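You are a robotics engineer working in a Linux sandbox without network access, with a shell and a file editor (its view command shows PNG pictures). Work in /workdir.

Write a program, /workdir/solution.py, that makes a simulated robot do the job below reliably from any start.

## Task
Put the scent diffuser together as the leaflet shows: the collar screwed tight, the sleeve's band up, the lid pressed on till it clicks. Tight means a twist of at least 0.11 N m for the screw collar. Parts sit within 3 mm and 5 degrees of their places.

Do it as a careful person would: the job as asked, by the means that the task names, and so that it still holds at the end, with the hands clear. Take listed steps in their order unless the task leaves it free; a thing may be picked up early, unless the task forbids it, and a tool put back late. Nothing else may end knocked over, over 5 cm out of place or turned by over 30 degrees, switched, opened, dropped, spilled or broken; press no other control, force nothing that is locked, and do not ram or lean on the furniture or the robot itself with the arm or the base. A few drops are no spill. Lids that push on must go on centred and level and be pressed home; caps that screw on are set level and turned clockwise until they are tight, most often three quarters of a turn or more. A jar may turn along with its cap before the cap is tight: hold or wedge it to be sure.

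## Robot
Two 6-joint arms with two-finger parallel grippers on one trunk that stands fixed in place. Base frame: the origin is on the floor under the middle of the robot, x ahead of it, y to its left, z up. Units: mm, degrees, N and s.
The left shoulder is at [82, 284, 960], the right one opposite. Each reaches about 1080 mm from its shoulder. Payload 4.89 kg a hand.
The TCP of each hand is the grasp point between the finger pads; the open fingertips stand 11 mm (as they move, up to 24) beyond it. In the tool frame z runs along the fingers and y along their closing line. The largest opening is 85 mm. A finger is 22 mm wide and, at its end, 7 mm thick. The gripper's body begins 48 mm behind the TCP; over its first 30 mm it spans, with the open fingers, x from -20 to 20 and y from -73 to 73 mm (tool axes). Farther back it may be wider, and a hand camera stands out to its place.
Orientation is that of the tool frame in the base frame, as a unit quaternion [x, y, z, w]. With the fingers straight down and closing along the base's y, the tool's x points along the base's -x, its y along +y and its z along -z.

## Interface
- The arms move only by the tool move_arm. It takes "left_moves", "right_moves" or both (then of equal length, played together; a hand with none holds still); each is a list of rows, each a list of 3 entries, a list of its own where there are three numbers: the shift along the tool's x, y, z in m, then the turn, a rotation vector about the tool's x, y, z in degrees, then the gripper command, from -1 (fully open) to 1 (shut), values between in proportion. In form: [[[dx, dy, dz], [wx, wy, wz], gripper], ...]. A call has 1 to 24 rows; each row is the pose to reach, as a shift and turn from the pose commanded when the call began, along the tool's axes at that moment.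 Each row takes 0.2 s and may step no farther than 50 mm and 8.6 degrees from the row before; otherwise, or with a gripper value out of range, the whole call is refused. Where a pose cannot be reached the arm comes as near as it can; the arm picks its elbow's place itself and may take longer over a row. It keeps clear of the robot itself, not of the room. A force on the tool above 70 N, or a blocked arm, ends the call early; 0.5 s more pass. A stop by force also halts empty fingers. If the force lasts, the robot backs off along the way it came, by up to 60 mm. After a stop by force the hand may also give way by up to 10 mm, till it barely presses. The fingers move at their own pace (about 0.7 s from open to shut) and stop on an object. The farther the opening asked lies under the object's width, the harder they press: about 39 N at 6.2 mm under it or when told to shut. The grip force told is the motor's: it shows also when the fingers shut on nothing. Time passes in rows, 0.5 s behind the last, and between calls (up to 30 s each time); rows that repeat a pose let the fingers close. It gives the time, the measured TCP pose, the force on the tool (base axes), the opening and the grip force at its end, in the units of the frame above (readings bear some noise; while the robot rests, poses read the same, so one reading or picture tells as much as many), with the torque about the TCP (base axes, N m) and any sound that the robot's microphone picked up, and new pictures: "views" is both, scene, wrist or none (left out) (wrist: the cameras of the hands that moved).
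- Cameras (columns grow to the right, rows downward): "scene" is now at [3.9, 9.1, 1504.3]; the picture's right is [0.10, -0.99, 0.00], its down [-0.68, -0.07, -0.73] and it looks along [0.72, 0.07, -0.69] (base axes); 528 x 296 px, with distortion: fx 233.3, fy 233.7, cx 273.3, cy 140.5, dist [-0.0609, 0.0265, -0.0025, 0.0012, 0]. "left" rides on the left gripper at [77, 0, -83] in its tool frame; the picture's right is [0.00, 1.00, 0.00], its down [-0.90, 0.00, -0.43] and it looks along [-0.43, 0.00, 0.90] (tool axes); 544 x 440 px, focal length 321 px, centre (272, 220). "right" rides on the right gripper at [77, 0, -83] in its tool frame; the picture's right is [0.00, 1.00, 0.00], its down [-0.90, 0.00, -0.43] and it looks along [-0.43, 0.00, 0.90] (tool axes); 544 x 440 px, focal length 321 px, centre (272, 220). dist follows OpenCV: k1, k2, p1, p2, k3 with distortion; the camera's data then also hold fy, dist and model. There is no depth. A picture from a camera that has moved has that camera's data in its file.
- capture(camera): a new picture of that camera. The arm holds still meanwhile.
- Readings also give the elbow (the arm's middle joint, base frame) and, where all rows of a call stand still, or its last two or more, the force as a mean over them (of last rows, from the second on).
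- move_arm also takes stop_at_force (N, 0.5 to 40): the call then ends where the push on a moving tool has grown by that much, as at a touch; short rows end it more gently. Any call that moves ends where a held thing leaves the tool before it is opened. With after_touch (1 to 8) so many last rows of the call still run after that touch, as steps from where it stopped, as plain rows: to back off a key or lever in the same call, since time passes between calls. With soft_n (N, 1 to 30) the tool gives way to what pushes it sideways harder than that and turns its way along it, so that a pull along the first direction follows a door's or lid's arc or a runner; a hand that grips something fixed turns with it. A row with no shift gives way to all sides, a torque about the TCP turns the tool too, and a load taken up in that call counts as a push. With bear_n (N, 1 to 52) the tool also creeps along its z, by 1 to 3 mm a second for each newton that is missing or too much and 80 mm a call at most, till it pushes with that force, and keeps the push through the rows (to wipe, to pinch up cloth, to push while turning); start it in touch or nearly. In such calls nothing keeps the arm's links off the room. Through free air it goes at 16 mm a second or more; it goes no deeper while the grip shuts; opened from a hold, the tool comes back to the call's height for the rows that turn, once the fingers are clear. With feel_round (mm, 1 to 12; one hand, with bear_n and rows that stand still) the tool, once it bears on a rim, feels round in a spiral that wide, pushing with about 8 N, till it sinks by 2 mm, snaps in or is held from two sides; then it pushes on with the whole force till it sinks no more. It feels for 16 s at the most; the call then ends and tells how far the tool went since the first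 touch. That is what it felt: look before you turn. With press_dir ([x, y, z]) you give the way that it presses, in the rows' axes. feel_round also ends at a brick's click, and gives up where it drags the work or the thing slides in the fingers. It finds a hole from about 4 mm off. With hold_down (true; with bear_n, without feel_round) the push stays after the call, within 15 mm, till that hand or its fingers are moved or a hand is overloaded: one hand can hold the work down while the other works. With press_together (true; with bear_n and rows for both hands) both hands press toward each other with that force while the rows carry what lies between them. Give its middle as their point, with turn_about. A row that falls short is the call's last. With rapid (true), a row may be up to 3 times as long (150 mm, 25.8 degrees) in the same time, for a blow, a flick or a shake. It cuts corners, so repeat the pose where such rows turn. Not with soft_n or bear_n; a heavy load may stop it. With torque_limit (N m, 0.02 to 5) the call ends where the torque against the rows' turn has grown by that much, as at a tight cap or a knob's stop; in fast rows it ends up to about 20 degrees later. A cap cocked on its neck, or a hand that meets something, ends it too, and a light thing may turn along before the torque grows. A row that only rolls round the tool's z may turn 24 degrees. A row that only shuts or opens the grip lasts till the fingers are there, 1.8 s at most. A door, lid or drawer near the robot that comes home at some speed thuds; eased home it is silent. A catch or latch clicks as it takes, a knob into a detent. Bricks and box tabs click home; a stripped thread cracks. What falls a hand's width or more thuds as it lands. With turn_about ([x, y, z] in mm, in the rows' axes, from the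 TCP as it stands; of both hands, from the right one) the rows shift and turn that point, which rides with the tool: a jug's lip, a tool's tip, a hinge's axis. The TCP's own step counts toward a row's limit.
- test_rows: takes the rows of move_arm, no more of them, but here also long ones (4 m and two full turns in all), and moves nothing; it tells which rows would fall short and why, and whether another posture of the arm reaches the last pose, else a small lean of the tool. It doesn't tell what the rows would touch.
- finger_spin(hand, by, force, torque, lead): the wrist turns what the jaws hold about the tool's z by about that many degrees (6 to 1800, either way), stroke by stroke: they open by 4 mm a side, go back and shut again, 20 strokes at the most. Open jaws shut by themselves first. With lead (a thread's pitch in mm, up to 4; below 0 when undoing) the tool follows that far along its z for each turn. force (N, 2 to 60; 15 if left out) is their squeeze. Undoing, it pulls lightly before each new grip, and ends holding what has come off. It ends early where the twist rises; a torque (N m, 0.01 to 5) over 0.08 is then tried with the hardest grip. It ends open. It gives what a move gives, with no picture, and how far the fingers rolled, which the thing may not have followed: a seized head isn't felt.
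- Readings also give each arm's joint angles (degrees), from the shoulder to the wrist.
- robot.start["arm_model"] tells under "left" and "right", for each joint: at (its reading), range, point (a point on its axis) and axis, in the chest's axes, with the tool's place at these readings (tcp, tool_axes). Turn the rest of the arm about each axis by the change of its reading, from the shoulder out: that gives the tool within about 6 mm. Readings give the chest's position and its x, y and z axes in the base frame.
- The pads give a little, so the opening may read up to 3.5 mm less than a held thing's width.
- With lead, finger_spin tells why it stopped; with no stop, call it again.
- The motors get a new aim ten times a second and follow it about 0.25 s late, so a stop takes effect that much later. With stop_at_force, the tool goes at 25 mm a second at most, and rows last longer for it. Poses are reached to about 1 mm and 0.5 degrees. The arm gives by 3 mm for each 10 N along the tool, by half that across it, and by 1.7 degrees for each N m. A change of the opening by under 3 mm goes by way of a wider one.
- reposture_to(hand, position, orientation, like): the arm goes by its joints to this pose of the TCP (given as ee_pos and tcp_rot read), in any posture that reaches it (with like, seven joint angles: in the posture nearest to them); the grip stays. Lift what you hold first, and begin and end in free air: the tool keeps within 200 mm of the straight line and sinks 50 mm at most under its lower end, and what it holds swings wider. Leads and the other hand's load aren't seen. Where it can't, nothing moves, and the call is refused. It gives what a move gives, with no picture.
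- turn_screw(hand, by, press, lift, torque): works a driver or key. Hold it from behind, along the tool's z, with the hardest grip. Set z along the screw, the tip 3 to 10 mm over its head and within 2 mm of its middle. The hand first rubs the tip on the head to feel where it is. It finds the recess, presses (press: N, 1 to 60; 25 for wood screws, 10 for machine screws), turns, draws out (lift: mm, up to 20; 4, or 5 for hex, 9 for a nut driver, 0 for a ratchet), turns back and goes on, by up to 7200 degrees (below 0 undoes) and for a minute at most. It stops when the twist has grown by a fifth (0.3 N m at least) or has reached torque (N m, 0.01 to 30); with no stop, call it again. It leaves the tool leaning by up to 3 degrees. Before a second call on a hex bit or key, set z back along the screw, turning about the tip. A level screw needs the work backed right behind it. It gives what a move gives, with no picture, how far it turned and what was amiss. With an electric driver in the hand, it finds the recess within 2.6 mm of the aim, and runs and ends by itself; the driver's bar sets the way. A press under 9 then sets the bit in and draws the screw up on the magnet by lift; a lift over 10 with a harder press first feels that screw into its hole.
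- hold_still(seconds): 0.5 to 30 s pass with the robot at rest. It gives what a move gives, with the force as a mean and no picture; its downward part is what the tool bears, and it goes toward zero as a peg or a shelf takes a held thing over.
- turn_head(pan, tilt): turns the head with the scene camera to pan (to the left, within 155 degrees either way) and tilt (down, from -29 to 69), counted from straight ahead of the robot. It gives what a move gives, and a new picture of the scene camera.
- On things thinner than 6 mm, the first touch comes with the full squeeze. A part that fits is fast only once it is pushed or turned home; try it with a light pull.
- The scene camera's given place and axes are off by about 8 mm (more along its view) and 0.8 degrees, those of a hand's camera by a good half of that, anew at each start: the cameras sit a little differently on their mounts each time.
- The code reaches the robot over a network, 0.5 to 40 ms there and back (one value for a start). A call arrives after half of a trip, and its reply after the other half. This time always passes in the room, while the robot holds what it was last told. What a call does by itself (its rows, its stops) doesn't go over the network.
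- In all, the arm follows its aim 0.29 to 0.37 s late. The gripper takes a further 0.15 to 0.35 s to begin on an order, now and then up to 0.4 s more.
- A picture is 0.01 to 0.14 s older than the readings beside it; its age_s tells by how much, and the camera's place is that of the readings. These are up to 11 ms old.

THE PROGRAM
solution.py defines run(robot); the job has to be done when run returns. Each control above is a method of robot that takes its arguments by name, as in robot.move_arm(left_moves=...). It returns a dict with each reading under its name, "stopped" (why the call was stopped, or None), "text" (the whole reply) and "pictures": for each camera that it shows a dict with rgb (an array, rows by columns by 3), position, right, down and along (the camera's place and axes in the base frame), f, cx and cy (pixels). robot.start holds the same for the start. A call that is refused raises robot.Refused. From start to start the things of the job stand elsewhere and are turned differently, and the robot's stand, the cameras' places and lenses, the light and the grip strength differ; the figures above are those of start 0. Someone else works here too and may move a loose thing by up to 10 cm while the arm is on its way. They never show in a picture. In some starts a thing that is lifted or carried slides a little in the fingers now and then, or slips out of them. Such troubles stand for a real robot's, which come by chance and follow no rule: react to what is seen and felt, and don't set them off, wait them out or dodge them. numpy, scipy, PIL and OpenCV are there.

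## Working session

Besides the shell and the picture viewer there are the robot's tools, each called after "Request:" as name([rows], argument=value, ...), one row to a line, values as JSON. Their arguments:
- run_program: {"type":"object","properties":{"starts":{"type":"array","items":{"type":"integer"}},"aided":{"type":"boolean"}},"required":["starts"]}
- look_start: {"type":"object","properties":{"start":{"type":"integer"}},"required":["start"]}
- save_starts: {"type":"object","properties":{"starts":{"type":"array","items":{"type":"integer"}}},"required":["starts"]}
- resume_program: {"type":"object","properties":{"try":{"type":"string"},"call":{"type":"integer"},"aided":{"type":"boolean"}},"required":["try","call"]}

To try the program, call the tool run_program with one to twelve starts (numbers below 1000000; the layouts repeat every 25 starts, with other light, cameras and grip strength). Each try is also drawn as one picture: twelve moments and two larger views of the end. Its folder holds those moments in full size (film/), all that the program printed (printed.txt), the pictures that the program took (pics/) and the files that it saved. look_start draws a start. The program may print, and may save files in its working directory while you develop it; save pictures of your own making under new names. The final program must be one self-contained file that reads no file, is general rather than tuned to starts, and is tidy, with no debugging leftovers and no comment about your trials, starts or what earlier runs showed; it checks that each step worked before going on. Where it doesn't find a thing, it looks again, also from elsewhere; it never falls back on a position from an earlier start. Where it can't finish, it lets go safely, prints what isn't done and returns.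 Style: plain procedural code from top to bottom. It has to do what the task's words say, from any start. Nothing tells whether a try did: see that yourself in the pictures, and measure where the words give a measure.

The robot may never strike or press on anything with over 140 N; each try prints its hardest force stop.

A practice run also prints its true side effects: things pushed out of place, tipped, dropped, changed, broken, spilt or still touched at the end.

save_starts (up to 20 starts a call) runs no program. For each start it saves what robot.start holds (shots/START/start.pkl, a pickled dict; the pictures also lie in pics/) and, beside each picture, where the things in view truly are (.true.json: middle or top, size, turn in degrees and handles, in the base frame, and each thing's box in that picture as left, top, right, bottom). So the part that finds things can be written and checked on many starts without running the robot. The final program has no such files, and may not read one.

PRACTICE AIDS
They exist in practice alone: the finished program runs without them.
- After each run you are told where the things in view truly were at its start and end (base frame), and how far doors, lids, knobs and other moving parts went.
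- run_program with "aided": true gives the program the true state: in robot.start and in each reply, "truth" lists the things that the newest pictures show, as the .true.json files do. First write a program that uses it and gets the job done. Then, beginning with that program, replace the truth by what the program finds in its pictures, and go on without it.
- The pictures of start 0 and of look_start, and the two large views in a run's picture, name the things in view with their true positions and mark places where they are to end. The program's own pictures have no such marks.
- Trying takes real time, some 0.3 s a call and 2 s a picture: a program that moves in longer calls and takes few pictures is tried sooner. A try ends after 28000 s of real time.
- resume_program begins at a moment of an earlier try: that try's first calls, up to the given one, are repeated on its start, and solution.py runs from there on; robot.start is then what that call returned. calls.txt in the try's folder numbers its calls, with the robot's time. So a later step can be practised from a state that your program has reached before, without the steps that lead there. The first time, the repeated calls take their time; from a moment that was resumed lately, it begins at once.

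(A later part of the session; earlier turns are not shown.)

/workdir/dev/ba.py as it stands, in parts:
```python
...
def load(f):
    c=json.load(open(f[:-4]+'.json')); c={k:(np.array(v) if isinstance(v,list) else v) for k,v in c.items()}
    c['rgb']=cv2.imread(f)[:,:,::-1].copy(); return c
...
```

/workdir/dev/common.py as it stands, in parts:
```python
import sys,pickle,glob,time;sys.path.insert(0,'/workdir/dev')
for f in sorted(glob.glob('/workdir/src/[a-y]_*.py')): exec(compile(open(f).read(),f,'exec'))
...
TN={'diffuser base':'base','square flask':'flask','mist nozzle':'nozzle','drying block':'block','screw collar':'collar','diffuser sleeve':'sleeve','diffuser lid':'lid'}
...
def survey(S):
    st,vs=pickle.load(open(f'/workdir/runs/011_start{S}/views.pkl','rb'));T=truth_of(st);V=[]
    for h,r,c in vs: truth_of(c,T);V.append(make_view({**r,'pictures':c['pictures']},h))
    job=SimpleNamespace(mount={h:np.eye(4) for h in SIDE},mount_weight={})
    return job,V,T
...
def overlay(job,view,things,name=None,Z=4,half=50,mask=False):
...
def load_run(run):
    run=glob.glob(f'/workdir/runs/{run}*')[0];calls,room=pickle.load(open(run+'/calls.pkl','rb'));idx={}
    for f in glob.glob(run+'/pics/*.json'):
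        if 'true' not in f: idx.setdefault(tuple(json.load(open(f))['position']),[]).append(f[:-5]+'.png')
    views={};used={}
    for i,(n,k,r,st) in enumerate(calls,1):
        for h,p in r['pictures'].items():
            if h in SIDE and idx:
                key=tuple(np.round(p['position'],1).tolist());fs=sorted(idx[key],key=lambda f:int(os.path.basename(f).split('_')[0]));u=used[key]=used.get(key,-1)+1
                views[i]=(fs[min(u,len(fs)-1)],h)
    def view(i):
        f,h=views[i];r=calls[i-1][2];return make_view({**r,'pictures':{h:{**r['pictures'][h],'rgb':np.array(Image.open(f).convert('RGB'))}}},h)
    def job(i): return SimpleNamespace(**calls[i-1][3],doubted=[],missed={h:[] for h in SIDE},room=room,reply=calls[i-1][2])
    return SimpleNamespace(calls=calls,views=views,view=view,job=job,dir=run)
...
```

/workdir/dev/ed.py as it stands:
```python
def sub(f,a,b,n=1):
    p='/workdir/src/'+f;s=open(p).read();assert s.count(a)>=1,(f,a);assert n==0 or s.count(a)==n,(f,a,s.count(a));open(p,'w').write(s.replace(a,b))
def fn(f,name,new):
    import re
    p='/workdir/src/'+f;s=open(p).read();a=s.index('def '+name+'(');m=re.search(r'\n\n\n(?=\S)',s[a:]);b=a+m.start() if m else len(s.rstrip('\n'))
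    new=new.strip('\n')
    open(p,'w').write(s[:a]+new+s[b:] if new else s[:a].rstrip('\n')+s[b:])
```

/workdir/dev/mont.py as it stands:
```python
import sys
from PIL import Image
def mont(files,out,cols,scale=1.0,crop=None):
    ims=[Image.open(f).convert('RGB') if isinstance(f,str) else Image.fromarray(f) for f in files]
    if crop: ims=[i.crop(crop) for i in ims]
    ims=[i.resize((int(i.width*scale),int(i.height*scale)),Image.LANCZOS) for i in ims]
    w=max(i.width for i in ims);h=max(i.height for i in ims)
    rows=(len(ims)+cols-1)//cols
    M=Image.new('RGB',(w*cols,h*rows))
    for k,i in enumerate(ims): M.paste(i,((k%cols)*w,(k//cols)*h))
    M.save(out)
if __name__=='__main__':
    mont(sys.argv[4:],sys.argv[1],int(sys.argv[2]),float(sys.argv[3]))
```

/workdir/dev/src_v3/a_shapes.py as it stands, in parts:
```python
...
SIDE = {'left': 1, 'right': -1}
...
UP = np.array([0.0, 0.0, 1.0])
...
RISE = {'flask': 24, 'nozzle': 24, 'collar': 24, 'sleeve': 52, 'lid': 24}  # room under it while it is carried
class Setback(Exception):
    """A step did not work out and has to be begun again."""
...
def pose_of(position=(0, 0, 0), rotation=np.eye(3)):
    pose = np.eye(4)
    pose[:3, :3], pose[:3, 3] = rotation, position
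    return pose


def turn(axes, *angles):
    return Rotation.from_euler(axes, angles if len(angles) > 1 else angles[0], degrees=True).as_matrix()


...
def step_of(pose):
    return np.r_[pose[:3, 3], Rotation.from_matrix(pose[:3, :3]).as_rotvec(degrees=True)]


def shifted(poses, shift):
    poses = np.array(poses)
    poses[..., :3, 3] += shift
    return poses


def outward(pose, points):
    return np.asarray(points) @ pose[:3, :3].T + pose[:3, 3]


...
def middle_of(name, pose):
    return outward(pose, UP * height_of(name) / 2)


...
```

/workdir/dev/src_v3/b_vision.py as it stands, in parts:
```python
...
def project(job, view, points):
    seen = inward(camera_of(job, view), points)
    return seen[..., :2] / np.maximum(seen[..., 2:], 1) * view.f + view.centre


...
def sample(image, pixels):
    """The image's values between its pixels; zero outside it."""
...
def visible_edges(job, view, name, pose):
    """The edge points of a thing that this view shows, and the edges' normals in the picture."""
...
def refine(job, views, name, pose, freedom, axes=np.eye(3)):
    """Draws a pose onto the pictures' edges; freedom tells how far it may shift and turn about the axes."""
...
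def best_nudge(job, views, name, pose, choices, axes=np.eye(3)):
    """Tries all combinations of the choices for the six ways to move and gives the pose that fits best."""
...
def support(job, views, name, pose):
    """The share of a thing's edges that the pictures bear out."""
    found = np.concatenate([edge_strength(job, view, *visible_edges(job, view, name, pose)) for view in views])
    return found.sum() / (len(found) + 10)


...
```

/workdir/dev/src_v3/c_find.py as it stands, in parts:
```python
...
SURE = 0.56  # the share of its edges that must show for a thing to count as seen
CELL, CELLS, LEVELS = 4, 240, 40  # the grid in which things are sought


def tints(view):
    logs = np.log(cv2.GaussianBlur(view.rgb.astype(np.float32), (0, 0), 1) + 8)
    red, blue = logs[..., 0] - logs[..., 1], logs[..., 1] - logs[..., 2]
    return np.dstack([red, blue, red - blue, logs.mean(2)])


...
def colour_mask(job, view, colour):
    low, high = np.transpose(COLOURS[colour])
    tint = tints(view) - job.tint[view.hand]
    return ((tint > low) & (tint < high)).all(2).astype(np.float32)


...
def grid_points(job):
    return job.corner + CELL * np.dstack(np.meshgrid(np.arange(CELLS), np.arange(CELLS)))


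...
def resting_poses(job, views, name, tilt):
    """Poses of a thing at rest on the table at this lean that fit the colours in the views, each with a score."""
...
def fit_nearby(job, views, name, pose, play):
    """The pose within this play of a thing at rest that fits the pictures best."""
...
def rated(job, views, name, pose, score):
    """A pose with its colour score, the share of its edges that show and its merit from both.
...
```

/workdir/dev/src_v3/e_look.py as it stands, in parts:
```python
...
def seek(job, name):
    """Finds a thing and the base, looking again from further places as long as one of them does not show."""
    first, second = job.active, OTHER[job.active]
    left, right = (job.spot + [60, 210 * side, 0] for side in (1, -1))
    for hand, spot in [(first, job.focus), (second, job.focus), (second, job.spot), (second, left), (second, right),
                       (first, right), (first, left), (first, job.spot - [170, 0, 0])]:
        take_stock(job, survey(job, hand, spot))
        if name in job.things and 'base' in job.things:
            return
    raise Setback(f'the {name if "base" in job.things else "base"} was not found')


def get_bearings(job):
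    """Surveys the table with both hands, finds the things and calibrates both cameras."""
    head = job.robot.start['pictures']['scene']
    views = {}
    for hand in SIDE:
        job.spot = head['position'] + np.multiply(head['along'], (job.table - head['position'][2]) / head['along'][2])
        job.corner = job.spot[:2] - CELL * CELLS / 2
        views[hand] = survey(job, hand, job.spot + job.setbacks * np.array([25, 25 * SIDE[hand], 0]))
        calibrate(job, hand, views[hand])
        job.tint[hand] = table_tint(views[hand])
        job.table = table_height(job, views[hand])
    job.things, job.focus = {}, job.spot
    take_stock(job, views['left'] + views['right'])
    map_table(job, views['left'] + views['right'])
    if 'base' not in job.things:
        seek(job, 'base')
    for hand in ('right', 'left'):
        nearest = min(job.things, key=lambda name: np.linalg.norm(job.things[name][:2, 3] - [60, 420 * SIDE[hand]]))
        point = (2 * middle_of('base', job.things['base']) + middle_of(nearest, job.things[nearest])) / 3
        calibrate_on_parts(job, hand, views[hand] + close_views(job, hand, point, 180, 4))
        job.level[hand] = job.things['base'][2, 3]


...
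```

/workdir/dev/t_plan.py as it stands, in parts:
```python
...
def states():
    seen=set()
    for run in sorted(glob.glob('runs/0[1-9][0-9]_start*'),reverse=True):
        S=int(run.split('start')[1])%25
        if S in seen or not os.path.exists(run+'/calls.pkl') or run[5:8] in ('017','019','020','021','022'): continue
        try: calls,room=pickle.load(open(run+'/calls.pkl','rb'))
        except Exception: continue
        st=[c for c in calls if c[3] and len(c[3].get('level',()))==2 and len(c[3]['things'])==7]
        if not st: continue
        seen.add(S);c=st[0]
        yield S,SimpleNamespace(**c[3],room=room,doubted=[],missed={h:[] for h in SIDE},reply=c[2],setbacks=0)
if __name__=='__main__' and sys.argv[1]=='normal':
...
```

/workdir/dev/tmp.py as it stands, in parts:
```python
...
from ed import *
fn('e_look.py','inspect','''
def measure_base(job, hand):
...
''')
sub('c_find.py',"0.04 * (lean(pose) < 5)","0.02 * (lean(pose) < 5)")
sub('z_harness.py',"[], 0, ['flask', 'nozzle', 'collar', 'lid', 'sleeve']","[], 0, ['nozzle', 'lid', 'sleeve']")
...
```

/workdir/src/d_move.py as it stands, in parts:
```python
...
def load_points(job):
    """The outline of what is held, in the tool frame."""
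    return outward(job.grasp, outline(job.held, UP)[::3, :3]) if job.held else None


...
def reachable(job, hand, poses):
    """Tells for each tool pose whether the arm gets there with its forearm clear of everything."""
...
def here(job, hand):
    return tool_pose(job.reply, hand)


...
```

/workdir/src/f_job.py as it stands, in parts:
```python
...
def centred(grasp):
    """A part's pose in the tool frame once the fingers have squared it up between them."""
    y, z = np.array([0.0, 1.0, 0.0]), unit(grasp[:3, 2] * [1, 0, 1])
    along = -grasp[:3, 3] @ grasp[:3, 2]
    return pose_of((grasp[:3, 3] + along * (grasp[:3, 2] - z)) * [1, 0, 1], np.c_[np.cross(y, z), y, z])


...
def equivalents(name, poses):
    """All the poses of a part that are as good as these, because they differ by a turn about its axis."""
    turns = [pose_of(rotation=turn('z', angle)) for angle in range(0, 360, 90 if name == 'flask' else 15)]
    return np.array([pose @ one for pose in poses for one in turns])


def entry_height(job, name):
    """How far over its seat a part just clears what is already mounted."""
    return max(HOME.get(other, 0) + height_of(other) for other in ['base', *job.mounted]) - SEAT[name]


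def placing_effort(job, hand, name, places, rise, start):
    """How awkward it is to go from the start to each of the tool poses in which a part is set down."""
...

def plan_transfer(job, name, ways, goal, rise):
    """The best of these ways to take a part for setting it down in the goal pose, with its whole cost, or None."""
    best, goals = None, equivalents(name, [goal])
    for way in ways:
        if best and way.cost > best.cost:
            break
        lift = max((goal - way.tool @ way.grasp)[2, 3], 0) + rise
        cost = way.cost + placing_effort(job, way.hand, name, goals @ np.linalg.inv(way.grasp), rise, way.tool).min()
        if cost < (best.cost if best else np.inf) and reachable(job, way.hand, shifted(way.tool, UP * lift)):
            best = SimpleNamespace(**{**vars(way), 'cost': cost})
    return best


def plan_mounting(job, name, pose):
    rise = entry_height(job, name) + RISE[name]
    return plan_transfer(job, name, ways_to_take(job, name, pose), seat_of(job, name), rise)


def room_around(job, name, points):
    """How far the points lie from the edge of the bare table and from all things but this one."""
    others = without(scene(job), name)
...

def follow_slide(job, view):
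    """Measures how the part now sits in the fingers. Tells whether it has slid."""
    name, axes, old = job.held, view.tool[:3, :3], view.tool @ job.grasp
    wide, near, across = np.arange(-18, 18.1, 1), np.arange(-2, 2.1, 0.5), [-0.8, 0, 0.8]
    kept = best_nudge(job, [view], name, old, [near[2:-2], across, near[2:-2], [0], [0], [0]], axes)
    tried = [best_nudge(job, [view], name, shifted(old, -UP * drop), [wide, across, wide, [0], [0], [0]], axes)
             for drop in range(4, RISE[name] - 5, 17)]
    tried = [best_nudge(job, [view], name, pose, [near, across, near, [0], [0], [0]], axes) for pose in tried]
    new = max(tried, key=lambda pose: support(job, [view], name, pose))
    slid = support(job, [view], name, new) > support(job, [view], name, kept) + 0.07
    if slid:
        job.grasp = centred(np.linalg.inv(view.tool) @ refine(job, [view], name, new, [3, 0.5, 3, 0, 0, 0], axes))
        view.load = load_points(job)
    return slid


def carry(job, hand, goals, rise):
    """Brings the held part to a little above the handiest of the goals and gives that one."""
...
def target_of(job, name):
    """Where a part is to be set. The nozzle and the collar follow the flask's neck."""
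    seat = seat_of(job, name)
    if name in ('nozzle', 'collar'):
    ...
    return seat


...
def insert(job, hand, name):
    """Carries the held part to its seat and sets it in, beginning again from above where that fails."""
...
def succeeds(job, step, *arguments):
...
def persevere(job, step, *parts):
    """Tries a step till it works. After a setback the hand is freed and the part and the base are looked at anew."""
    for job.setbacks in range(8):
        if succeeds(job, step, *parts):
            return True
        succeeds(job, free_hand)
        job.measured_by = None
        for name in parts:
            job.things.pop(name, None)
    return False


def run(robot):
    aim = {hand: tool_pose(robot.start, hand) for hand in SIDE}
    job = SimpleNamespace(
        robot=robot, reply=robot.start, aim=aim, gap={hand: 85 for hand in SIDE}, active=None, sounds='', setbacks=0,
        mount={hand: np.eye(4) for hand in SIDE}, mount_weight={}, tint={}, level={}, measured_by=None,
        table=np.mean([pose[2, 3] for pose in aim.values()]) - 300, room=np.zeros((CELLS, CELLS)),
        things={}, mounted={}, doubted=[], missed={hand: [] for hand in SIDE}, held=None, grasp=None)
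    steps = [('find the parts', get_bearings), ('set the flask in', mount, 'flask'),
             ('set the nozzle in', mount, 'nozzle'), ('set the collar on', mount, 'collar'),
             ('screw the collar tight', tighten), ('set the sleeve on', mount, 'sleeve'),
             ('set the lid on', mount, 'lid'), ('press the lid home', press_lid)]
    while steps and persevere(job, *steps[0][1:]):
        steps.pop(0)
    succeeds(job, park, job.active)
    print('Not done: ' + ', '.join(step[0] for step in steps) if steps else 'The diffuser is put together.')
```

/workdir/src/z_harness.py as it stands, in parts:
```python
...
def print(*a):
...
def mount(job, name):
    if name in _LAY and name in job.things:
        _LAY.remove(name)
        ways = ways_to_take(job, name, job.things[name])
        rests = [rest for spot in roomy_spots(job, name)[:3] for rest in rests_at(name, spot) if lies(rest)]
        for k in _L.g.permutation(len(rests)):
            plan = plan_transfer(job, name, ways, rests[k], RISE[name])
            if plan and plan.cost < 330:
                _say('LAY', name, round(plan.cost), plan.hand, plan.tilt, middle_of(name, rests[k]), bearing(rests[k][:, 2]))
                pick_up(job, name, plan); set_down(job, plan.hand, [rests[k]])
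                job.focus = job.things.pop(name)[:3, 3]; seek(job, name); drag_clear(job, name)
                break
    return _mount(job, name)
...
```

View /tmp/o.png

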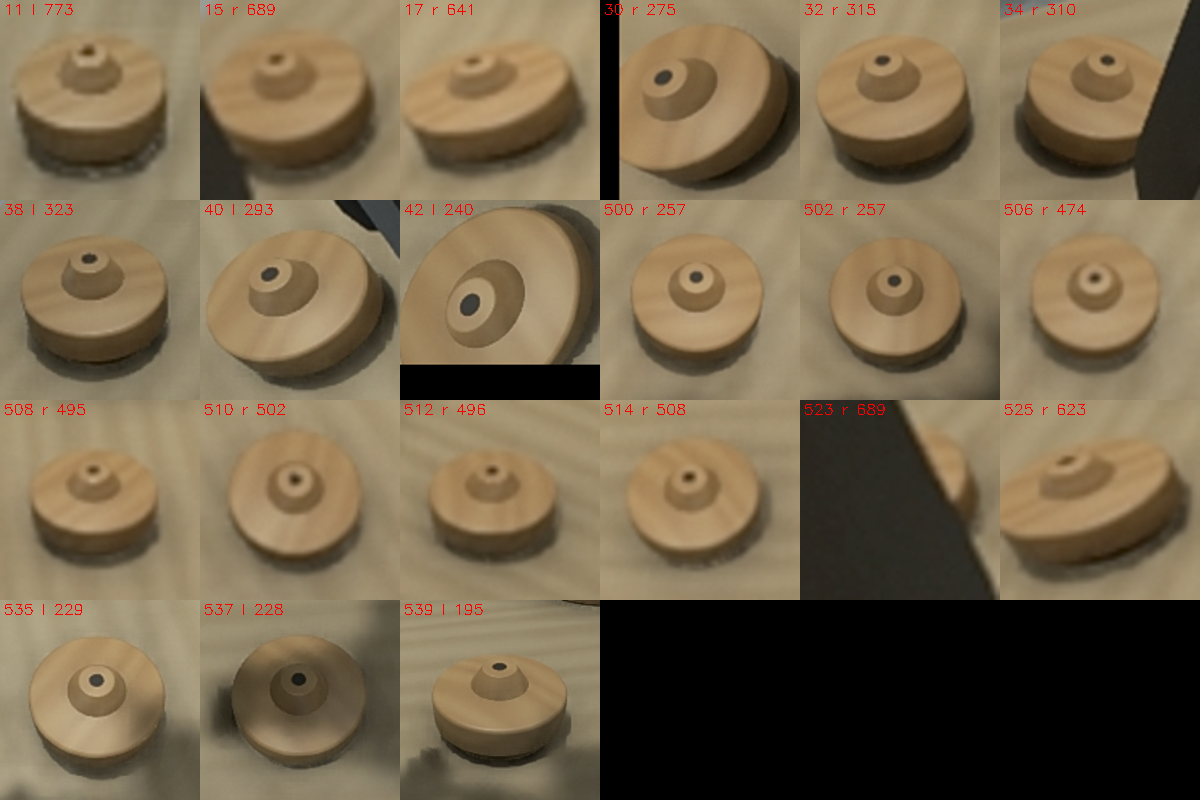

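```bash
cd /workdir && cat > /tmp/a.py <<'E'
exec(open('dev/common.py').read())
R=load_run('027_start61');T=pose_of([738,136,740]);ims=[]
for at,idx in ((25,[i for i in R.views if i<=25]),(514,[506,508,510,512,514])):
    job=R.job(at+1);job.things.pop('lid',None)
    if at==25: job.room=0*job.room
    V=[R.view(i) for i in sorted(idx)]
    print(at,'true support',support(job,V,'lid',fit_nearby(job,V,'lid',T,3)),{h:t.round(2) for h,t in job.tint.items()})
    for tilt in (0,180):
        for sc,p in resting_poses(job,V,'lid',tilt):
            f=rated(job,V,'lid',fit_nearby(job,V,'lid',p,9),sc)
            print('  ',tilt,(middle_of('lid',p)-middle_of('lid',T)).round(),'%.2f'%sc,(middle_of('lid',f.pose)-middle_of('lid',T)).round(),'%.2f'%f.share)
    for v in V:
        p=project(job,v,outward(T,[[18,0,20],[0,18,20],[-18,0,20],[0,-18,20]]))
        if (p>0).all() and p[:,0].max()<544 and p[:,1].max()<440:
            print('   ',v.hand,(sample(tints(v)-job.tint[v.hand],p[None])[0]).mean(0))
            c=p.mean(0).astype(int);m=colour_mask(job,v,'wood');im=v.rgb.copy();im[m>0]=im[m>0]*.5+[0,120,0]
            ims.append(np.array(Image.fromarray(im).crop((*(c-60),*(c+60))).resize((240,240))))
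while len(ims)%5: ims.append(0*ims[0])
Image.fromarray(np.vstack([np.hstack(ims[k:k+5]) for k in range(0,len(ims),5)])).save('/tmp/o.png')
E
python3 /tmp/a.py
```

```text
25 true support 0.71194926889102 {'left': array([ 0.09,  0.25, -0.16,  4.7 ], dtype=float32), 'right': array([ 0.13,  0.28, -0.15,  4.76], dtype=float32)}
   0 [  33. -123.   -1.] 0.37 [  32. -133.   -1.] -0.77
   0 [ 197. -179.   -1.] 0.31 [ 185. -184.   -1.] -0.22
   0 [  77. -191.   -1.] 0.22 [  65. -182.   -1.] -0.72
   180 [ 157. -207.   -1.] 0.30 [ 168. -202.   -4.] -0.38
   180 [ -7. -19.  -1.] 0.29 [-3. -3. -6.] 0.70
   180 [ 145. -399.   -1.] 0.20 [ 138. -408.   -1.] 0.48
    left [ 0.11  0.13 -0.02 -0.03]
    left [ 0.11  0.13 -0.01  0.06]
    right [ 0.12  0.14 -0.02 -0.01]
    right [ 0.11  0.13 -0.02  0.11]
514 true support 0.7500180902234855 {'left': array([ 0.09,  0.25, -0.16,  4.7 ], dtype=float32), 'right': array([ 0.13,  0.28, -0.15,  4.76], dtype=float32)}
   0 [ 201. -211.   -1.] 0.29 [ 186. -198.    1.] -0.50
   0 [  1. -19.  -1.] 0.28 [-6. -9. -1.] 0.39
   0 [ 257. -563.   -1.] 0.27 [ 266. -569.   -1.] 0.28
   180 [ 197. -211.   -1.] 0.27 [ 202. -199.    1.] -0.71
   180 [ -7. -19.  -1.] 0.26 [-10.  -9.   0.] 0.44
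   180 [ 209. -331.   -1.] 0.22 [ 200. -334.   -0.] 0.51
    right [ 0.09  0.1  -0.01  0.06]
    right [ 0.12  0.14 -0.02  0.05]
    right [ 0.1   0.11 -0.01  0.04]
    right [ 0.13  0.16 -0.03 -0.02]
    right [ 0.12  0.14 -0.02  0.04]
```

View /tmp/o.png

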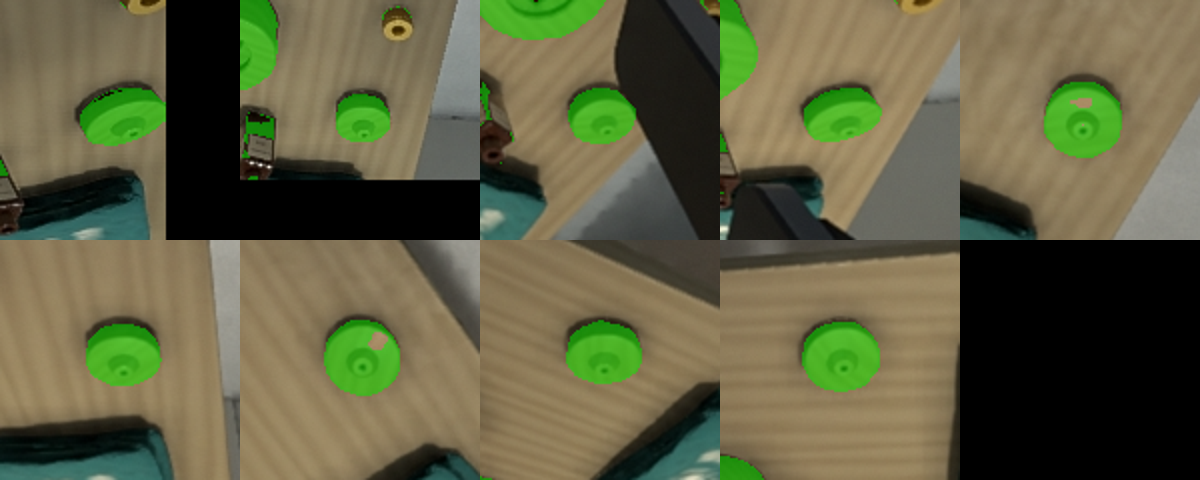

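```bash
cd /workdir && cat > /tmp/a.py <<'E'
exec(open('dev/common.py').read())
R=load_run('027_start61');print(R.job(30).corner,R.job(30).corner+960)
import collections
P=[]
for S in range(25):
    st=pickle.load(open(f'shots/{S}/start.pkl','rb'));h=st['pictures']['scene']
    spot=h['position']+np.multiply(h['along'],(740-h['position'][2])/h['along'][2])
    seen={}
    for f in glob.glob(f'shots/{S}/pics/*.true.json'):
        j=json.load(open(f));j=j if isinstance(j,list) else j.get('things',j)
        for t in j:
            if t['name'] in TN: seen[t['name']]=t['centre'][:2]
    a=np.array(list(seen.values()));P.append(a)
    print(S,spot[:2].round(),a.min(0),a.max(0),end=' | ' if S%2==0 else '\n')
P=np.vstack(P);print(P.min(0),P.max(0))
for run in sorted(glob.glob('runs/02[3-7]*')):
    try: calls,_=pickle.load(open(run+'/calls.pkl','rb'))
    except Exception: continue
    print(run[5:],(calls[40][3]['corner']+480).round(),end='; ')
E
python3 /tmp/a.py
```

```text
[ 387.34 -834.58] [1347.34  125.42]
0 [811.  91.] [ 710. -103.] [885. 181.] | 1 [843. -63.] [ 704. -185.] [934.  19.]
2 [804. -39.] [ 617. -156.] [930.  68.] | 3 [830. 110.] [ 753. -108.] [939. 193.]
4 [800.  77.] [712. -72.] [974.  83.] | 5 [809. -77.] [ 654. -183.] [912.  57.]
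6 [801.  57.] [660. -72.] [975. 186.] | 7 [784. -17.] [ 611. -139.] [900. 135.]
8 [ 744. -102.] [ 569. -212.] [922.  72.] | 9 [806. -22.] [ 672. -265.] [847.  70.]
10 [ 662. -132.] [ 564. -167.] [817.  66.] | 11 [807.   4.] [ 631. -182.] [914. 136.]
12 [662.   8.] [ 534. -186.] [867. -17.] | 13 [689. -67.] [ 563. -166.] [828. 115.]
14 [800. -11.] [ 661. -164.] [954.  39.] | 15 [808. -13.] [ 720. -156.] [982. 113.]
16 [738. -87.] [ 568. -177.] [842.  60.] | 17 [ 794. -118.] [ 755. -131.] [971.  90.]
18 [877.  67.] [ 717. -152.] [1012.  219.] | 19 [767.  -4.] [ 650. -223.] [887. 134.]
20 [ 831. -100.] [ 711. -249.] [911. 111.] | 21 [802. -58.] [ 680. -163.] [918.  94.]
22 [ 843. -113.] [ 722. -267.] [958.  64.] | 23 [ 712. -195.] [ 581. -258.] [815. -52.]
24 [734. -11.] [ 590. -147.] [915. 109.] | [ 534. -267.] [1012.  219.]
023_start29 [877. -25.]; 023_start40 [822.  -5.]; 023_start41 [ 729. -113.]; 023_start42 [830. -29.]; 023_start43 [1010.  169.]; 023_start44 [787.   3.]; 023_start45 [ 801. -129.]; 023_start46 [830. -65.]; 023_start47 [873. -83.]; 023_start48 [698. -79.]; 023_start49 [ 721. -236.]; 023_start50 [835.  47.]; 024_start51 [821. -34.]; 024_start52 [ 764. -104.]; 024_start53 [848.  51.]; 024_start54 [750. -99.]; 024_start55 [ 781. -111.]; 024_start56 [797.  81.]; 025_start57 [742.  38.]; 025_start58 [761. -60.]; 026_start57 [742.  38.]; 026_start58 [759. -60.]; 027_start59 [811. -88.]; 027_start60 [682.  17.]; 027_start61 [ 867. -355.]; 027_start62 [711. -75.]; 027_start68 [865.  43.]; 027_start71 [800. -57.]; 
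```

```bash
cd /workdir && python3 - <<'E'
import sys;sys.path.insert(0,'/workdir/dev')
from ed import *
sub('e_look.py',"""    head = job.robot.start['pictures']['scene']
    views = {}
    for hand in SIDE:
        job.spot = head['position'] + np.multiply(head['along'], (job.table - head['position'][2]) / head['along'][2])
        job.corner = job.spot[:2] - CELL * CELLS / 2
        views[hand] = survey(job, hand, job.spot + job.setbacks * np.array([25, 25 * SIDE[hand], 0]))
""","""    views = {}
    for hand in SIDE:
        views[hand] = survey(job, hand, WORKPLACE + job.setbacks * np.array([15, 25 * SIDE[hand]]))
""")
sub('e_look.py',"job.things, job.focus = {}, job.spot\n","job.things, job.focus = {}, WORKPLACE\n")
sub('e_look.py',"""    left, right = (job.spot + [60, 210 * side, 0] for side in (1, -1))
    for hand, spot in [(first, job.focus), (second, job.focus), (second, job.spot), (second, left), (second, right),
                       (first, right), (first, left), (first, job.spot - [170, 0, 0])]:
""","""    left, right = (WORKPLACE + [80, 210 * side] for side in (1, -1))
    for hand, spot in [(first, job.focus), (second, job.focus), (second, WORKPLACE), (second, left), (second, right),
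                       (first, right), (first, left), (first, WORKPLACE - [170, 0])]:
""")
sub('c_find.py',"CELL, CELLS, LEVELS = 4, 240, 40  # the grid in which things are sought\n","""WORKPLACE = np.array([780, 0])  # the middle of the ground that both hands reach from above
CELL, CELLS, LEVELS = 4, 240, 40  # the grid around it in which things are sought
CORNER = WORKPLACE - CELL * CELLS / 2
""")
sub('c_find.py',"job.corner","CORNER",0)
E
grep -n "CORNER\|job.spot\|grid_points(job)" src/[a-y]*.py | cut -c1-150
cat > /tmp/a.py <<'E'
exec(open('dev/common.py').read())
R=load_run('027_start61');ims=[]
for i in (336,387,482,489):
    job=R.job(i);view=R.view(i);name='sleeve';view.load=load_points(job)
    axes, old = view.tool[:3, :3], view.tool @ job.grasp
    wide, near, across = np.arange(-18, 18.1, 1), np.arange(-2, 2.1, 0.5), [-0.8, 0, 0.8]
    kept = best_nudge(job, [view], name, old, [near[2:-2], across, near[2:-2], [0], [0], [0]], axes)
    tried = [best_nudge(job, [view], name, shifted(old, -UP * drop), [wide, across, wide, [0], [0], [0]], axes) for drop in range(4, RISE[name] - 5, 17)]
    tried = [best_nudge(job, [view], name, pose, [near, across, near, [0], [0], [0]], axes) for pose in tried]
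    print(i,[((p-old)[:3,3].round(1).tolist(),round(support(job,[view],name,p),2),len(visible_edges(job,view,name,p)[0])) for p in [old,kept]+tried])
    if i in (336,489): ims.append(overlay(job,view,{name:old},Z=1.25))
Image.fromarray(np.hstack(ims)).save('/tmp/o.png')
E
python3 /tmp/a.py
```

```text
src/c_find.py:21:CORNER = WORKPLACE - CELL * CELLS / 2
src/c_find.py:49:    plane = np.c_[matrix[:, :2] * CELL, matrix @ [*CORNER, height, 1]]
src/c_find.py:87:def grid_points(job):
src/c_find.py:88:    return CORNER + CELL * np.dstack(np.meshgrid(np.arange(CELLS), np.arange(CELLS)))
src/c_find.py:94:    points = np.dstack([grid_points(job), np.full((CELLS, CELLS), job.table + 3)])
src/c_find.py:102:    i, j = np.moveaxis(np.clip((points[..., :2] - CORNER) / CELL + 0.5, 0, CELLS - 1).astype(int), -1, 0)
src/c_find.py:141:            vacant *= np.linalg.norm(grid_points(job) - middle_of(other, pose)[:2], axis=2) > reach
src/c_find.py:142:    return vacant * (np.linalg.norm(abs(grid_points(job)) - SHOULDER['left'], axis=2) < 1000)
src/c_find.py:149:    points, spots, scores = stencil(name, tilt), grid_points(job).reshape(-1, 2), []
src/f_job.py:97:    points = np.insert(grid_points(job)[::3, ::3].reshape(-1, 2), 2, job.table + 10, axis=1)
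336 [([0.0, 0.0, 0.0], np.float64(0.42), 172), ([-0.2, 0.8, 0.5], np.float64(0.58), 172), ([0.1, 1.7, -0.5], np.float64(0.69), 183), ([0.6, 1.8, -1.0], np.float64(0.69), 185), ([7.3, 1.6, -18.0], np.float64(0.27), 259)]
387 [([0.0, 0.0, 0.0], np.float64(0.39), 177), ([0.3, 0.9, -0.0], np.float64(0.59), 182), ([0.2, 1.7, -0.0], np.float64(0.68), 187), ([0.7, 1.8, -1.0], np.float64(0.68), 194), ([6.9, 1.3, -18.0], np.float64(0.27), 258)]
482 [([0.0, 0.0, 0.0], np.float64(0.43), 169), ([0.3, 0.9, -0.5], np.float64(0.62), 175), ([0.1, 1.7, -0.5], np.float64(0.69), 177), ([0.6, 1.8, -1.0], np.float64(0.68), 181), ([6.8, 1.5, -18.0], np.float64(0.25), 254)]
489 [([0.0, 0.0, 0.0], np.float64(0.65), 166), ([-0.2, 0.8, 0.0], np.float64(0.77), 170), ([-0.1, 0.8, 0.0], np.float64(0.77), 170), ([0.5, 0.9, -1.0], np.float64(0.74), 176), ([-9.4, -2.0, -52.9], np.float64(0.32), 241)]
```

View /tmp/o.png

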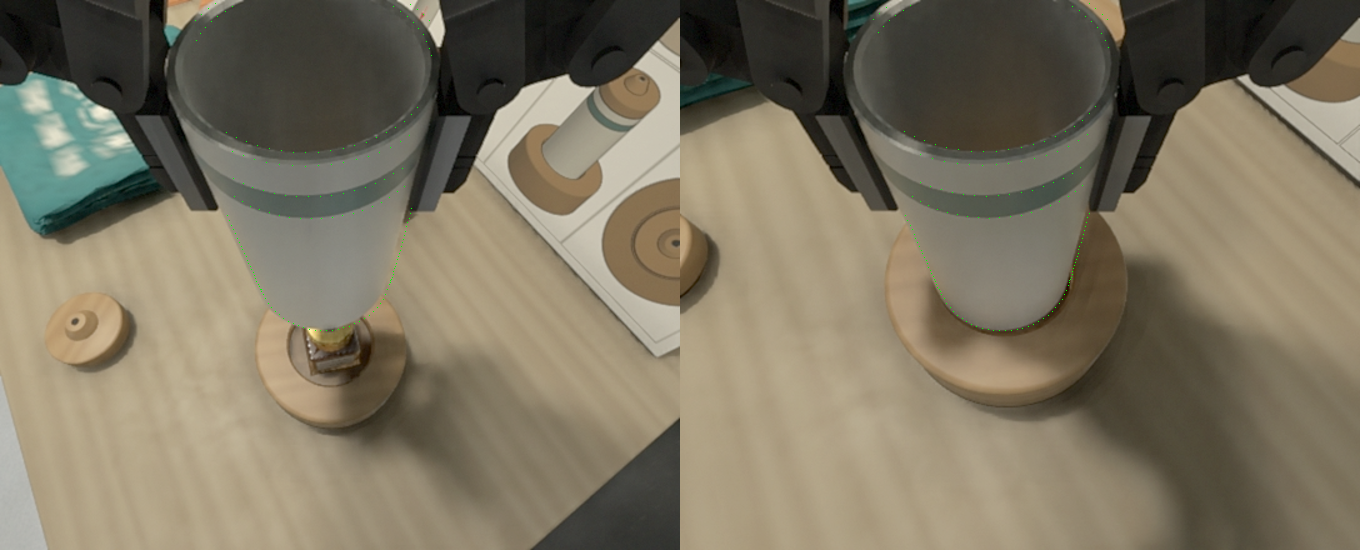

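```bash
cd /workdir && cat dev/t_slide.py | head -30; python3 - <<'E'
import sys;sys.path.insert(0,'/workdir/dev')
from ed import *
fn('f_job.py','follow_slide','''def follow_slide(job, view):
    """Measures how the part now sits in the fingers. Tells whether it has slid."""
    name, axes, old = job.held, view.tool[:3, :3], view.tool @ job.grasp
    wide, near, across = np.arange(-18, 18.1, 1), np.arange(-2, 2.1, 0.5), [-0.8, 0, 0.8]
    kept = best_nudge(job, [view], name, old, [near[2:-2], near, near[2:-2], [0], [0], [0]], axes)
    tried = [best_nudge(job, [view], name, shifted(old, -UP * drop), [wide, across, wide, [0], [0], [0]], axes)
             for drop in range(4, RISE[name] - 5, 17)]
    tried = [best_nudge(job, [view], name, pose, [near, across, near, [0], [0], [0]], axes) for pose in tried]
    new = max(tried, key=lambda pose: support(job, [view], name, pose))
    grasp = centred(np.linalg.inv(view.tool) @ refine(job, [view], name, new, [3, 0.5, 3, 0, 0, 0], axes))
    slid = (support(job, [view], name, new) > support(job, [view], name, kept) + 0.07
            and np.linalg.norm((grasp - job.grasp)[:3, 3]) > 1.2)
    if slid:
        job.grasp = grasp
        view.load = load_points(job)
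    return slid
''')
sub('c_find.py','''def grid_points(job):
    return CORNER + CELL * np.dstack(np.meshgrid(np.arange(CELLS), np.arange(CELLS)))


''','')
sub('c_find.py',"CORNER = WORKPLACE - CELL * CELLS / 2\n","GRID = WORKPLACE + CELL * (np.dstack(np.meshgrid(range(CELLS), range(CELLS))) - CELLS // 2)\n")
sub('c_find.py',"CORNER","GRID[0, 0]",0)
sub('c_find.py',"grid_points(job)","GRID",0)
sub('f_job.py',"grid_points(job)","GRID",0)
s=open('dev/common.py').read()
s=s.replace("calls,room=pickle.load(open(run+'/calls.pkl','rb'));idx={}","calls,room=pickle.load(open(run+'/calls.pkl','rb'));room=regrid(calls,room);idx={}")
s+='''
def regrid(calls,room):
    c=calls[-1][3].get('corner')
    if c is None: return room
    d=(c-GRID[0,0])/CELL
    return cv2.warpAffine(room.astype(np.float32),np.float32([[1,0,d[0]],[0,1,d[1]]]),(CELLS,CELLS))
'''
open('dev/common.py','w').write(s)
s=open('dev/t_plan.py').read().replace("room=room,","room=regrid(calls,room),");open('dev/t_plan.py','w').write(s)
E
timeout 550 python3 dev/t_slide.py 023 | tail -32 | cut -c1-150
```

```text
exec(open('dev/common.py').read())
import copy
n=0;fa=0
for run in sorted(glob.glob('runs/'+sys.argv[1]+'*')):
    R=load_run(run[5:])
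    for i in sorted(R.views):
        job=R.job(i)
        if not job.held: continue
        t=tr_of(R.calls[i-1][2],job.held)
        if not t: continue
        v=R.view(i);v.load=load_points(job);name=job.held
        e0=middle_of(name,v.tool@job.grasp)-t['centre'];s=follow_slide(job,v);e1=middle_of(name,v.tool@job.grasp)-t['centre'];n+=1
        if s or np.linalg.norm(e1)>3.5: print(run[5:],i,name,s,e0.round(1),e1.round(1),t['tilt'],'%.2f'%support(job,[v],name,v.tool@job.grasp))
print(n)
023_start42 63 flask True [-0.3 -0.9  3.7] [ 0.4  0.3 -1.8] 1 0.73
023_start43 142 flask True [-1.  -0.2 -0.2] [ 2.4 -0.2 -1.5] 90 0.56
023_start43 381 sleeve True [-0.2  0.1  3.4] [-0.8 -0.2  0.9] 0 0.64
023_start44 204 sleeve True [-7.8 -7.9 34.7] [-2.8 -5.9 -3.3] 12 0.51
023_start44 208 sleeve False [-13.7  -9.2   7.3] [-13.7  -9.2   7.3] 11 0.42
023_start44 210 sleeve False [-16.2   3.1   9.2] [-16.2   3.1   9.2] 10 0.46
023_start44 212 sleeve False [ -6.8 -15.5   9.7] [ -6.8 -15.5   9.7] 10 0.45
023_start44 214 sleeve True [-13.3  -9.6   9.3] [-7.7 -6.6  1.9] 10 0.53
023_start44 217 sleeve False [-8.8 -6.9  4.2] [-8.8 -6.9  4.2] 10 0.53
023_start44 223 sleeve False [-7.4 -6.6  4.5] [-7.4 -6.6  4.5] 8 0.52
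023_start44 228 sleeve False [-3.5 -3.3  5.3] [-3.5 -3.3  5.3] 2 0.51
023_start44 230 sleeve False [-0.9 -4.5  4.5] [-0.9 -4.5  4.5] 3 0.62
023_start47 229 sleeve True [ 1.7  0.3 26.3] [ 0.8  0.1 -0.2] 1 0.76
023_start47 261 lid True [-0.3 -0.4  4.7] [-0.2 -0.4 -0.4] 0 0.54
131
```

```bash
cd /workdir && cat > /tmp/a.py <<'E'
exec(open('dev/common.py').read())
R=load_run('027_start59')
for i,j in ((317,327),(356,365)):
    job=R.job(i);job.setbacks=0;name='collar'
    plan=plan_mounting(job,name,job.things[name]);print('plan',plan and (plan.cost,plan.heading,plan.tilt))
    job2=R.job(j);print(job2.held)
    for grasp in ([plan.grasp] if plan else [])+[job2.grasp]:
        places=equivalents(name,[target_of(job2,name)])@np.linalg.inv(grasp);rise=entry_height(job2,name)+RISE[name]
        print(step_of(grasp), 'z',places[0,2,2].round(3),'y',places[0,2,1].round(3))
        print(placing_effort(job2,'right',name,places,rise,here(job2,'right')).round())
        print(''.join('.X'[not x] for x in reachable(job2,'right',places)),''.join('.X'[not x] for x in reachable(job2,'right',shifted(places,UP*rise))))
E
python3 /tmp/a.py
```

```text
plan (np.float64(142.78045691669396), np.float64(330.01068818528313), 20)
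collar
[-14.63   0.    21.61   0.   110.13   0.  ] z -0.344 y 0.0
[inf inf inf inf inf inf inf inf inf inf inf inf inf inf inf inf inf inf inf inf inf inf 80. inf]
XXXXXXXXXXXXXXXXXXXXXX.X XXXXXXXXXXXX.XXXXXXXXX.X
[-14.75  -0.    21.68   0.   109.68   0.  ] z -0.337 y 0.0
[inf inf inf inf inf inf inf inf inf inf inf inf inf inf inf inf inf inf inf inf inf inf inf inf]
XXXXXXXXXXXXXXXXXXXXXXXX XXXXXXXXXXXX.XXXXXXXXX.X
plan (np.float64(106.7516853432257), np.float64(329.26046415384496), 25)
collar
[-13.59   0.    24.45   0.   113.69   0.  ] z -0.402 y 0.0
[inf inf inf inf inf inf inf inf inf inf inf inf inf inf inf inf inf inf inf inf inf inf 78. inf]
XXXXXXXXXXXXXXXXXXXXXX.X XXXXXXXXXXXX.XXXXXXXX..X
[-14.27   0.    21.72   0.   108.74   0.  ] z -0.321 y 0.0
[inf inf inf inf inf inf inf inf inf inf inf inf inf inf inf inf inf inf inf inf inf inf inf inf]
XXXXXXXXXXXXXXXXXXXXXXXX XXXXXXXXXXXX.XXXXXXXXX.X
```

```bash
cd /workdir && python3 - <<'E'
import sys;sys.path.insert(0,'/workdir/dev')
from ed import *
fn('f_job.py','plan_transfer','''def plan_transfer(job, name, ways, goal, rise):
    """The best of these ways to take a part for setting it down in the goal pose, with its whole cost, or None.

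    It has to work also if the part comes to sit a little askew in the fingers."""
    best, goals = None, equivalents(name, [goal])

    def placing(way, skew):
        places = goals @ np.linalg.inv(pose_of(rotation=turn('y', skew)) @ way.grasp)
        return placing_effort(job, way.hand, name, places, rise, way.tool).min()

    for way in ways:
        if best and way.cost > best.cost:
            break
        lift = max((goal - way.tool @ way.grasp)[2, 3], 0) + rise
        cost = way.cost + placing(way, 0)
        if cost < (best.cost if best else np.inf) and reachable(job, way.hand, shifted(way.tool, UP * lift)):
            if np.isfinite(placing(way, -2) + placing(way, 2)):
                best = SimpleNamespace(**{**vars(way), 'cost': cost})
    return best
''')
sub('e_look.py',"""            return
    raise Setback(f'the {name if""","""            return
    job.vain_searches += 1
    raise Setback(f'the {name if""")
sub('f_job.py',"""        succeeds(job, free_hand)
        job.measured_by = None
""","""        succeeds(job, free_hand)
        if job.vain_searches == 2:
            break
        job.measured_by = None
""")
sub('f_job.py',"held=None, grasp=None)","vain_searches=0, held=None, grasp=None)")
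E
(python3 dev/t_plan.py normal > /tmp/n_after.txt 2>&1 &) ; timeout 560 python3 dev/t_plan.py lying 1 | tail -23 | tr '\n' ' '; diff /tmp/n_before.txt /tmp/n_after.txt;  sed -i "s/^_DROPS, _SEED, _LAY = .*/_DROPS, _SEED, _LAY = [], 1, []/" src/z_harness.py && sh dev/build.sh
```

```text
22 nozzle 96 D [ 959. -165.  750.] room 9 ('collar', 90, 'D') 1 ('collar', 90, 'M') 17 ('collar', 90, 'sM') 7 ('collar', 180, 'D') 3 ('collar', 180, 'sM') 22 ('flask', 90, 'D') 2 ('flask', 90, 'M') 3 ('flask', 90, 'sM') 18 ('flask', 90, 'ssM') 2 ('lid', 90, 'M') 20 ('lid', 90, 'sM') 5 ('lid', 155, 'D') 2 ('lid', 155, 'sM') 23 ('lid', 180, 'sM') 25 ('nozzle', 96, 'D') 5 ('nozzle', 96, 'M') 8 ('nozzle', 96, 'sM') 12 ('sleeve', 90, 'D') 2 ('sleeve', 90, 'M') 20 ('sleeve', 90, 'sM') 3 ('sleeve', 180, 'sM') 25 7.817757844924927 1,2c1,2
< 0 fl:l  39 t5 | no:l  52 t10 | co:l  52 t10 | l t8 s110 | sl:r  55 t10 | li:l  29 t10
< 1 fl:r  33 t0 | no:l  50 t10 | co:r  24 t0 | r t0 s180 | sl:r  83 t10 | li:r  21 t0
---
> 0 fl:l  44 t10 | no:l  52 t10 | co:l  52 t10 | l t8 s110 | sl:l  59 t15 | li:l  29 t10
> 1 fl:r  33 t0 | no:l  50 t10 | co:r  24 t0 | r t0 s180 | sl:r  78 t10 | li:r  21 t0
4c4
< 3 fl:l  42 t5 | no:l  69 t20 | co:l  34 t0 | l t0 s180 | sl:l  28 t0 | li:r  53 t20
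---
> 3 fl:l  42 t5 | no:l  69 t20 | co:l  34 t0 | l t0 s180 | sl:l  28 t0 | li:r  58 t25
6,8c6,8
< 5 fl:r  50 t0 | no:r  55 t10 | co:r  94 t10 | r t0 s180 | sl:r  39 t0 | li:r  13 t0
< 6 fl:l  65 t0 | no:l  83 t25 | co:l  30 t0 | l t0 s180 | sl:l  68 t20 | li:l  14 t0
< 7 fl:r  34 t0 | no:l  60 t10 | co:r  44 t10 | r t0 s180 | sl:r  37 t0 | li:r   8 t0
---
> 5 fl:r  50 t0 | no:r  55 t10 | co:r  93 t10 | r t0 s180 | sl:r  39 t0 | li:r  13 t0
> 6 fl:l  64 t0 | no:l  83 t25 | co:l  30 t0 | l t0 s180 | sl:l  68 t20 | li:l  14 t0
> 7 fl:r  43 t0 | no:l  64 t15 | co:r  44 t10 | r t0 s180 | sl:r  37 t0 | li:r   8 t0
10,12c10,13
< 10 fl:l  41 t0 | no:r  38 t0 | co:r  33 t0 | l t0 s180 | sl:r  34 t0 | li:l  11 t5
< 11 fl:l  30 t0 | no:r  57 t10 | co:l  31 t0 | l t0 s180 | sl:r  34 t0 | li:r  14 t0
< 12 fl:l  28 t0 | no:l  42 t5 | co:l  28 t0 | l t0 s180 | sl:r  35 t0 | li:l  24 t0
---
> 9 fl:r  31 t0 | no:r  42 t0 | co:r  24 t0 | l t0 s180 | sl:l  28 t0 | li:l  11 t5
> 10 fl:l  30 t0 | no:r  38 t0 | co:r  35 t0 | l t0 s180 | sl:r  34 t0 | li:l  11 t5
> 11 fl:l  29 t0 | no:r  59 t10 | co:l  31 t0 | l t0 s180 | sl:r  34 t0 | li:None
> 12 fl:l  28 t0 | no:l  43 t5 | co:l  28 t0 | l t0 s180 | sl:r  35 t0 | li:l  14 t0
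14c15
< 14 fl:r  33 t0 | no:l  42 t5 | co:r  37 t0 | r t0 s180 | sl:r  73 t20 | li:r  26 t0
---
> 14 fl:r  33 t0 | no:l  49 t10 | co:r  37 t0 | r t0 s180 | sl:r  73 t20 | li:l  35 t10
18c19
< 18 fl:l  27 t0 | no:l  98 t30 | co:r  34 t5 | l t0 s180 | sl:None | li:l  27 t5
---
> 18 fl:l  27 t0 | no:l 103 t35 | co:r  34 t5 | l t0 s180 | sl:l  55 t10 | li:l  27 t5
20,21c21,22
< 20 fl:r  42 t0 | no:r  46 t5 | co:r  68 t20 | r t0 s180 | sl:r  49 t5 | li:r  30 t5
< 21 fl:l  23 t0 | no:l  39 t5 | co:None | l t0 s180 | sl:r  40 t0 | li:l   5 t0
---
> 20 fl:r  42 t0 | no:r  46 t5 | co:r  68 t20 | r t0 s180 | sl:r  59 t10 | li:r  30 t5
> 21 fl:l  23 t0 | no:l  39 t5 | co:r  44 t5 | l t0 s180 | sl:r  40 t0 | li:l   5 t0
1611 solution.py
```

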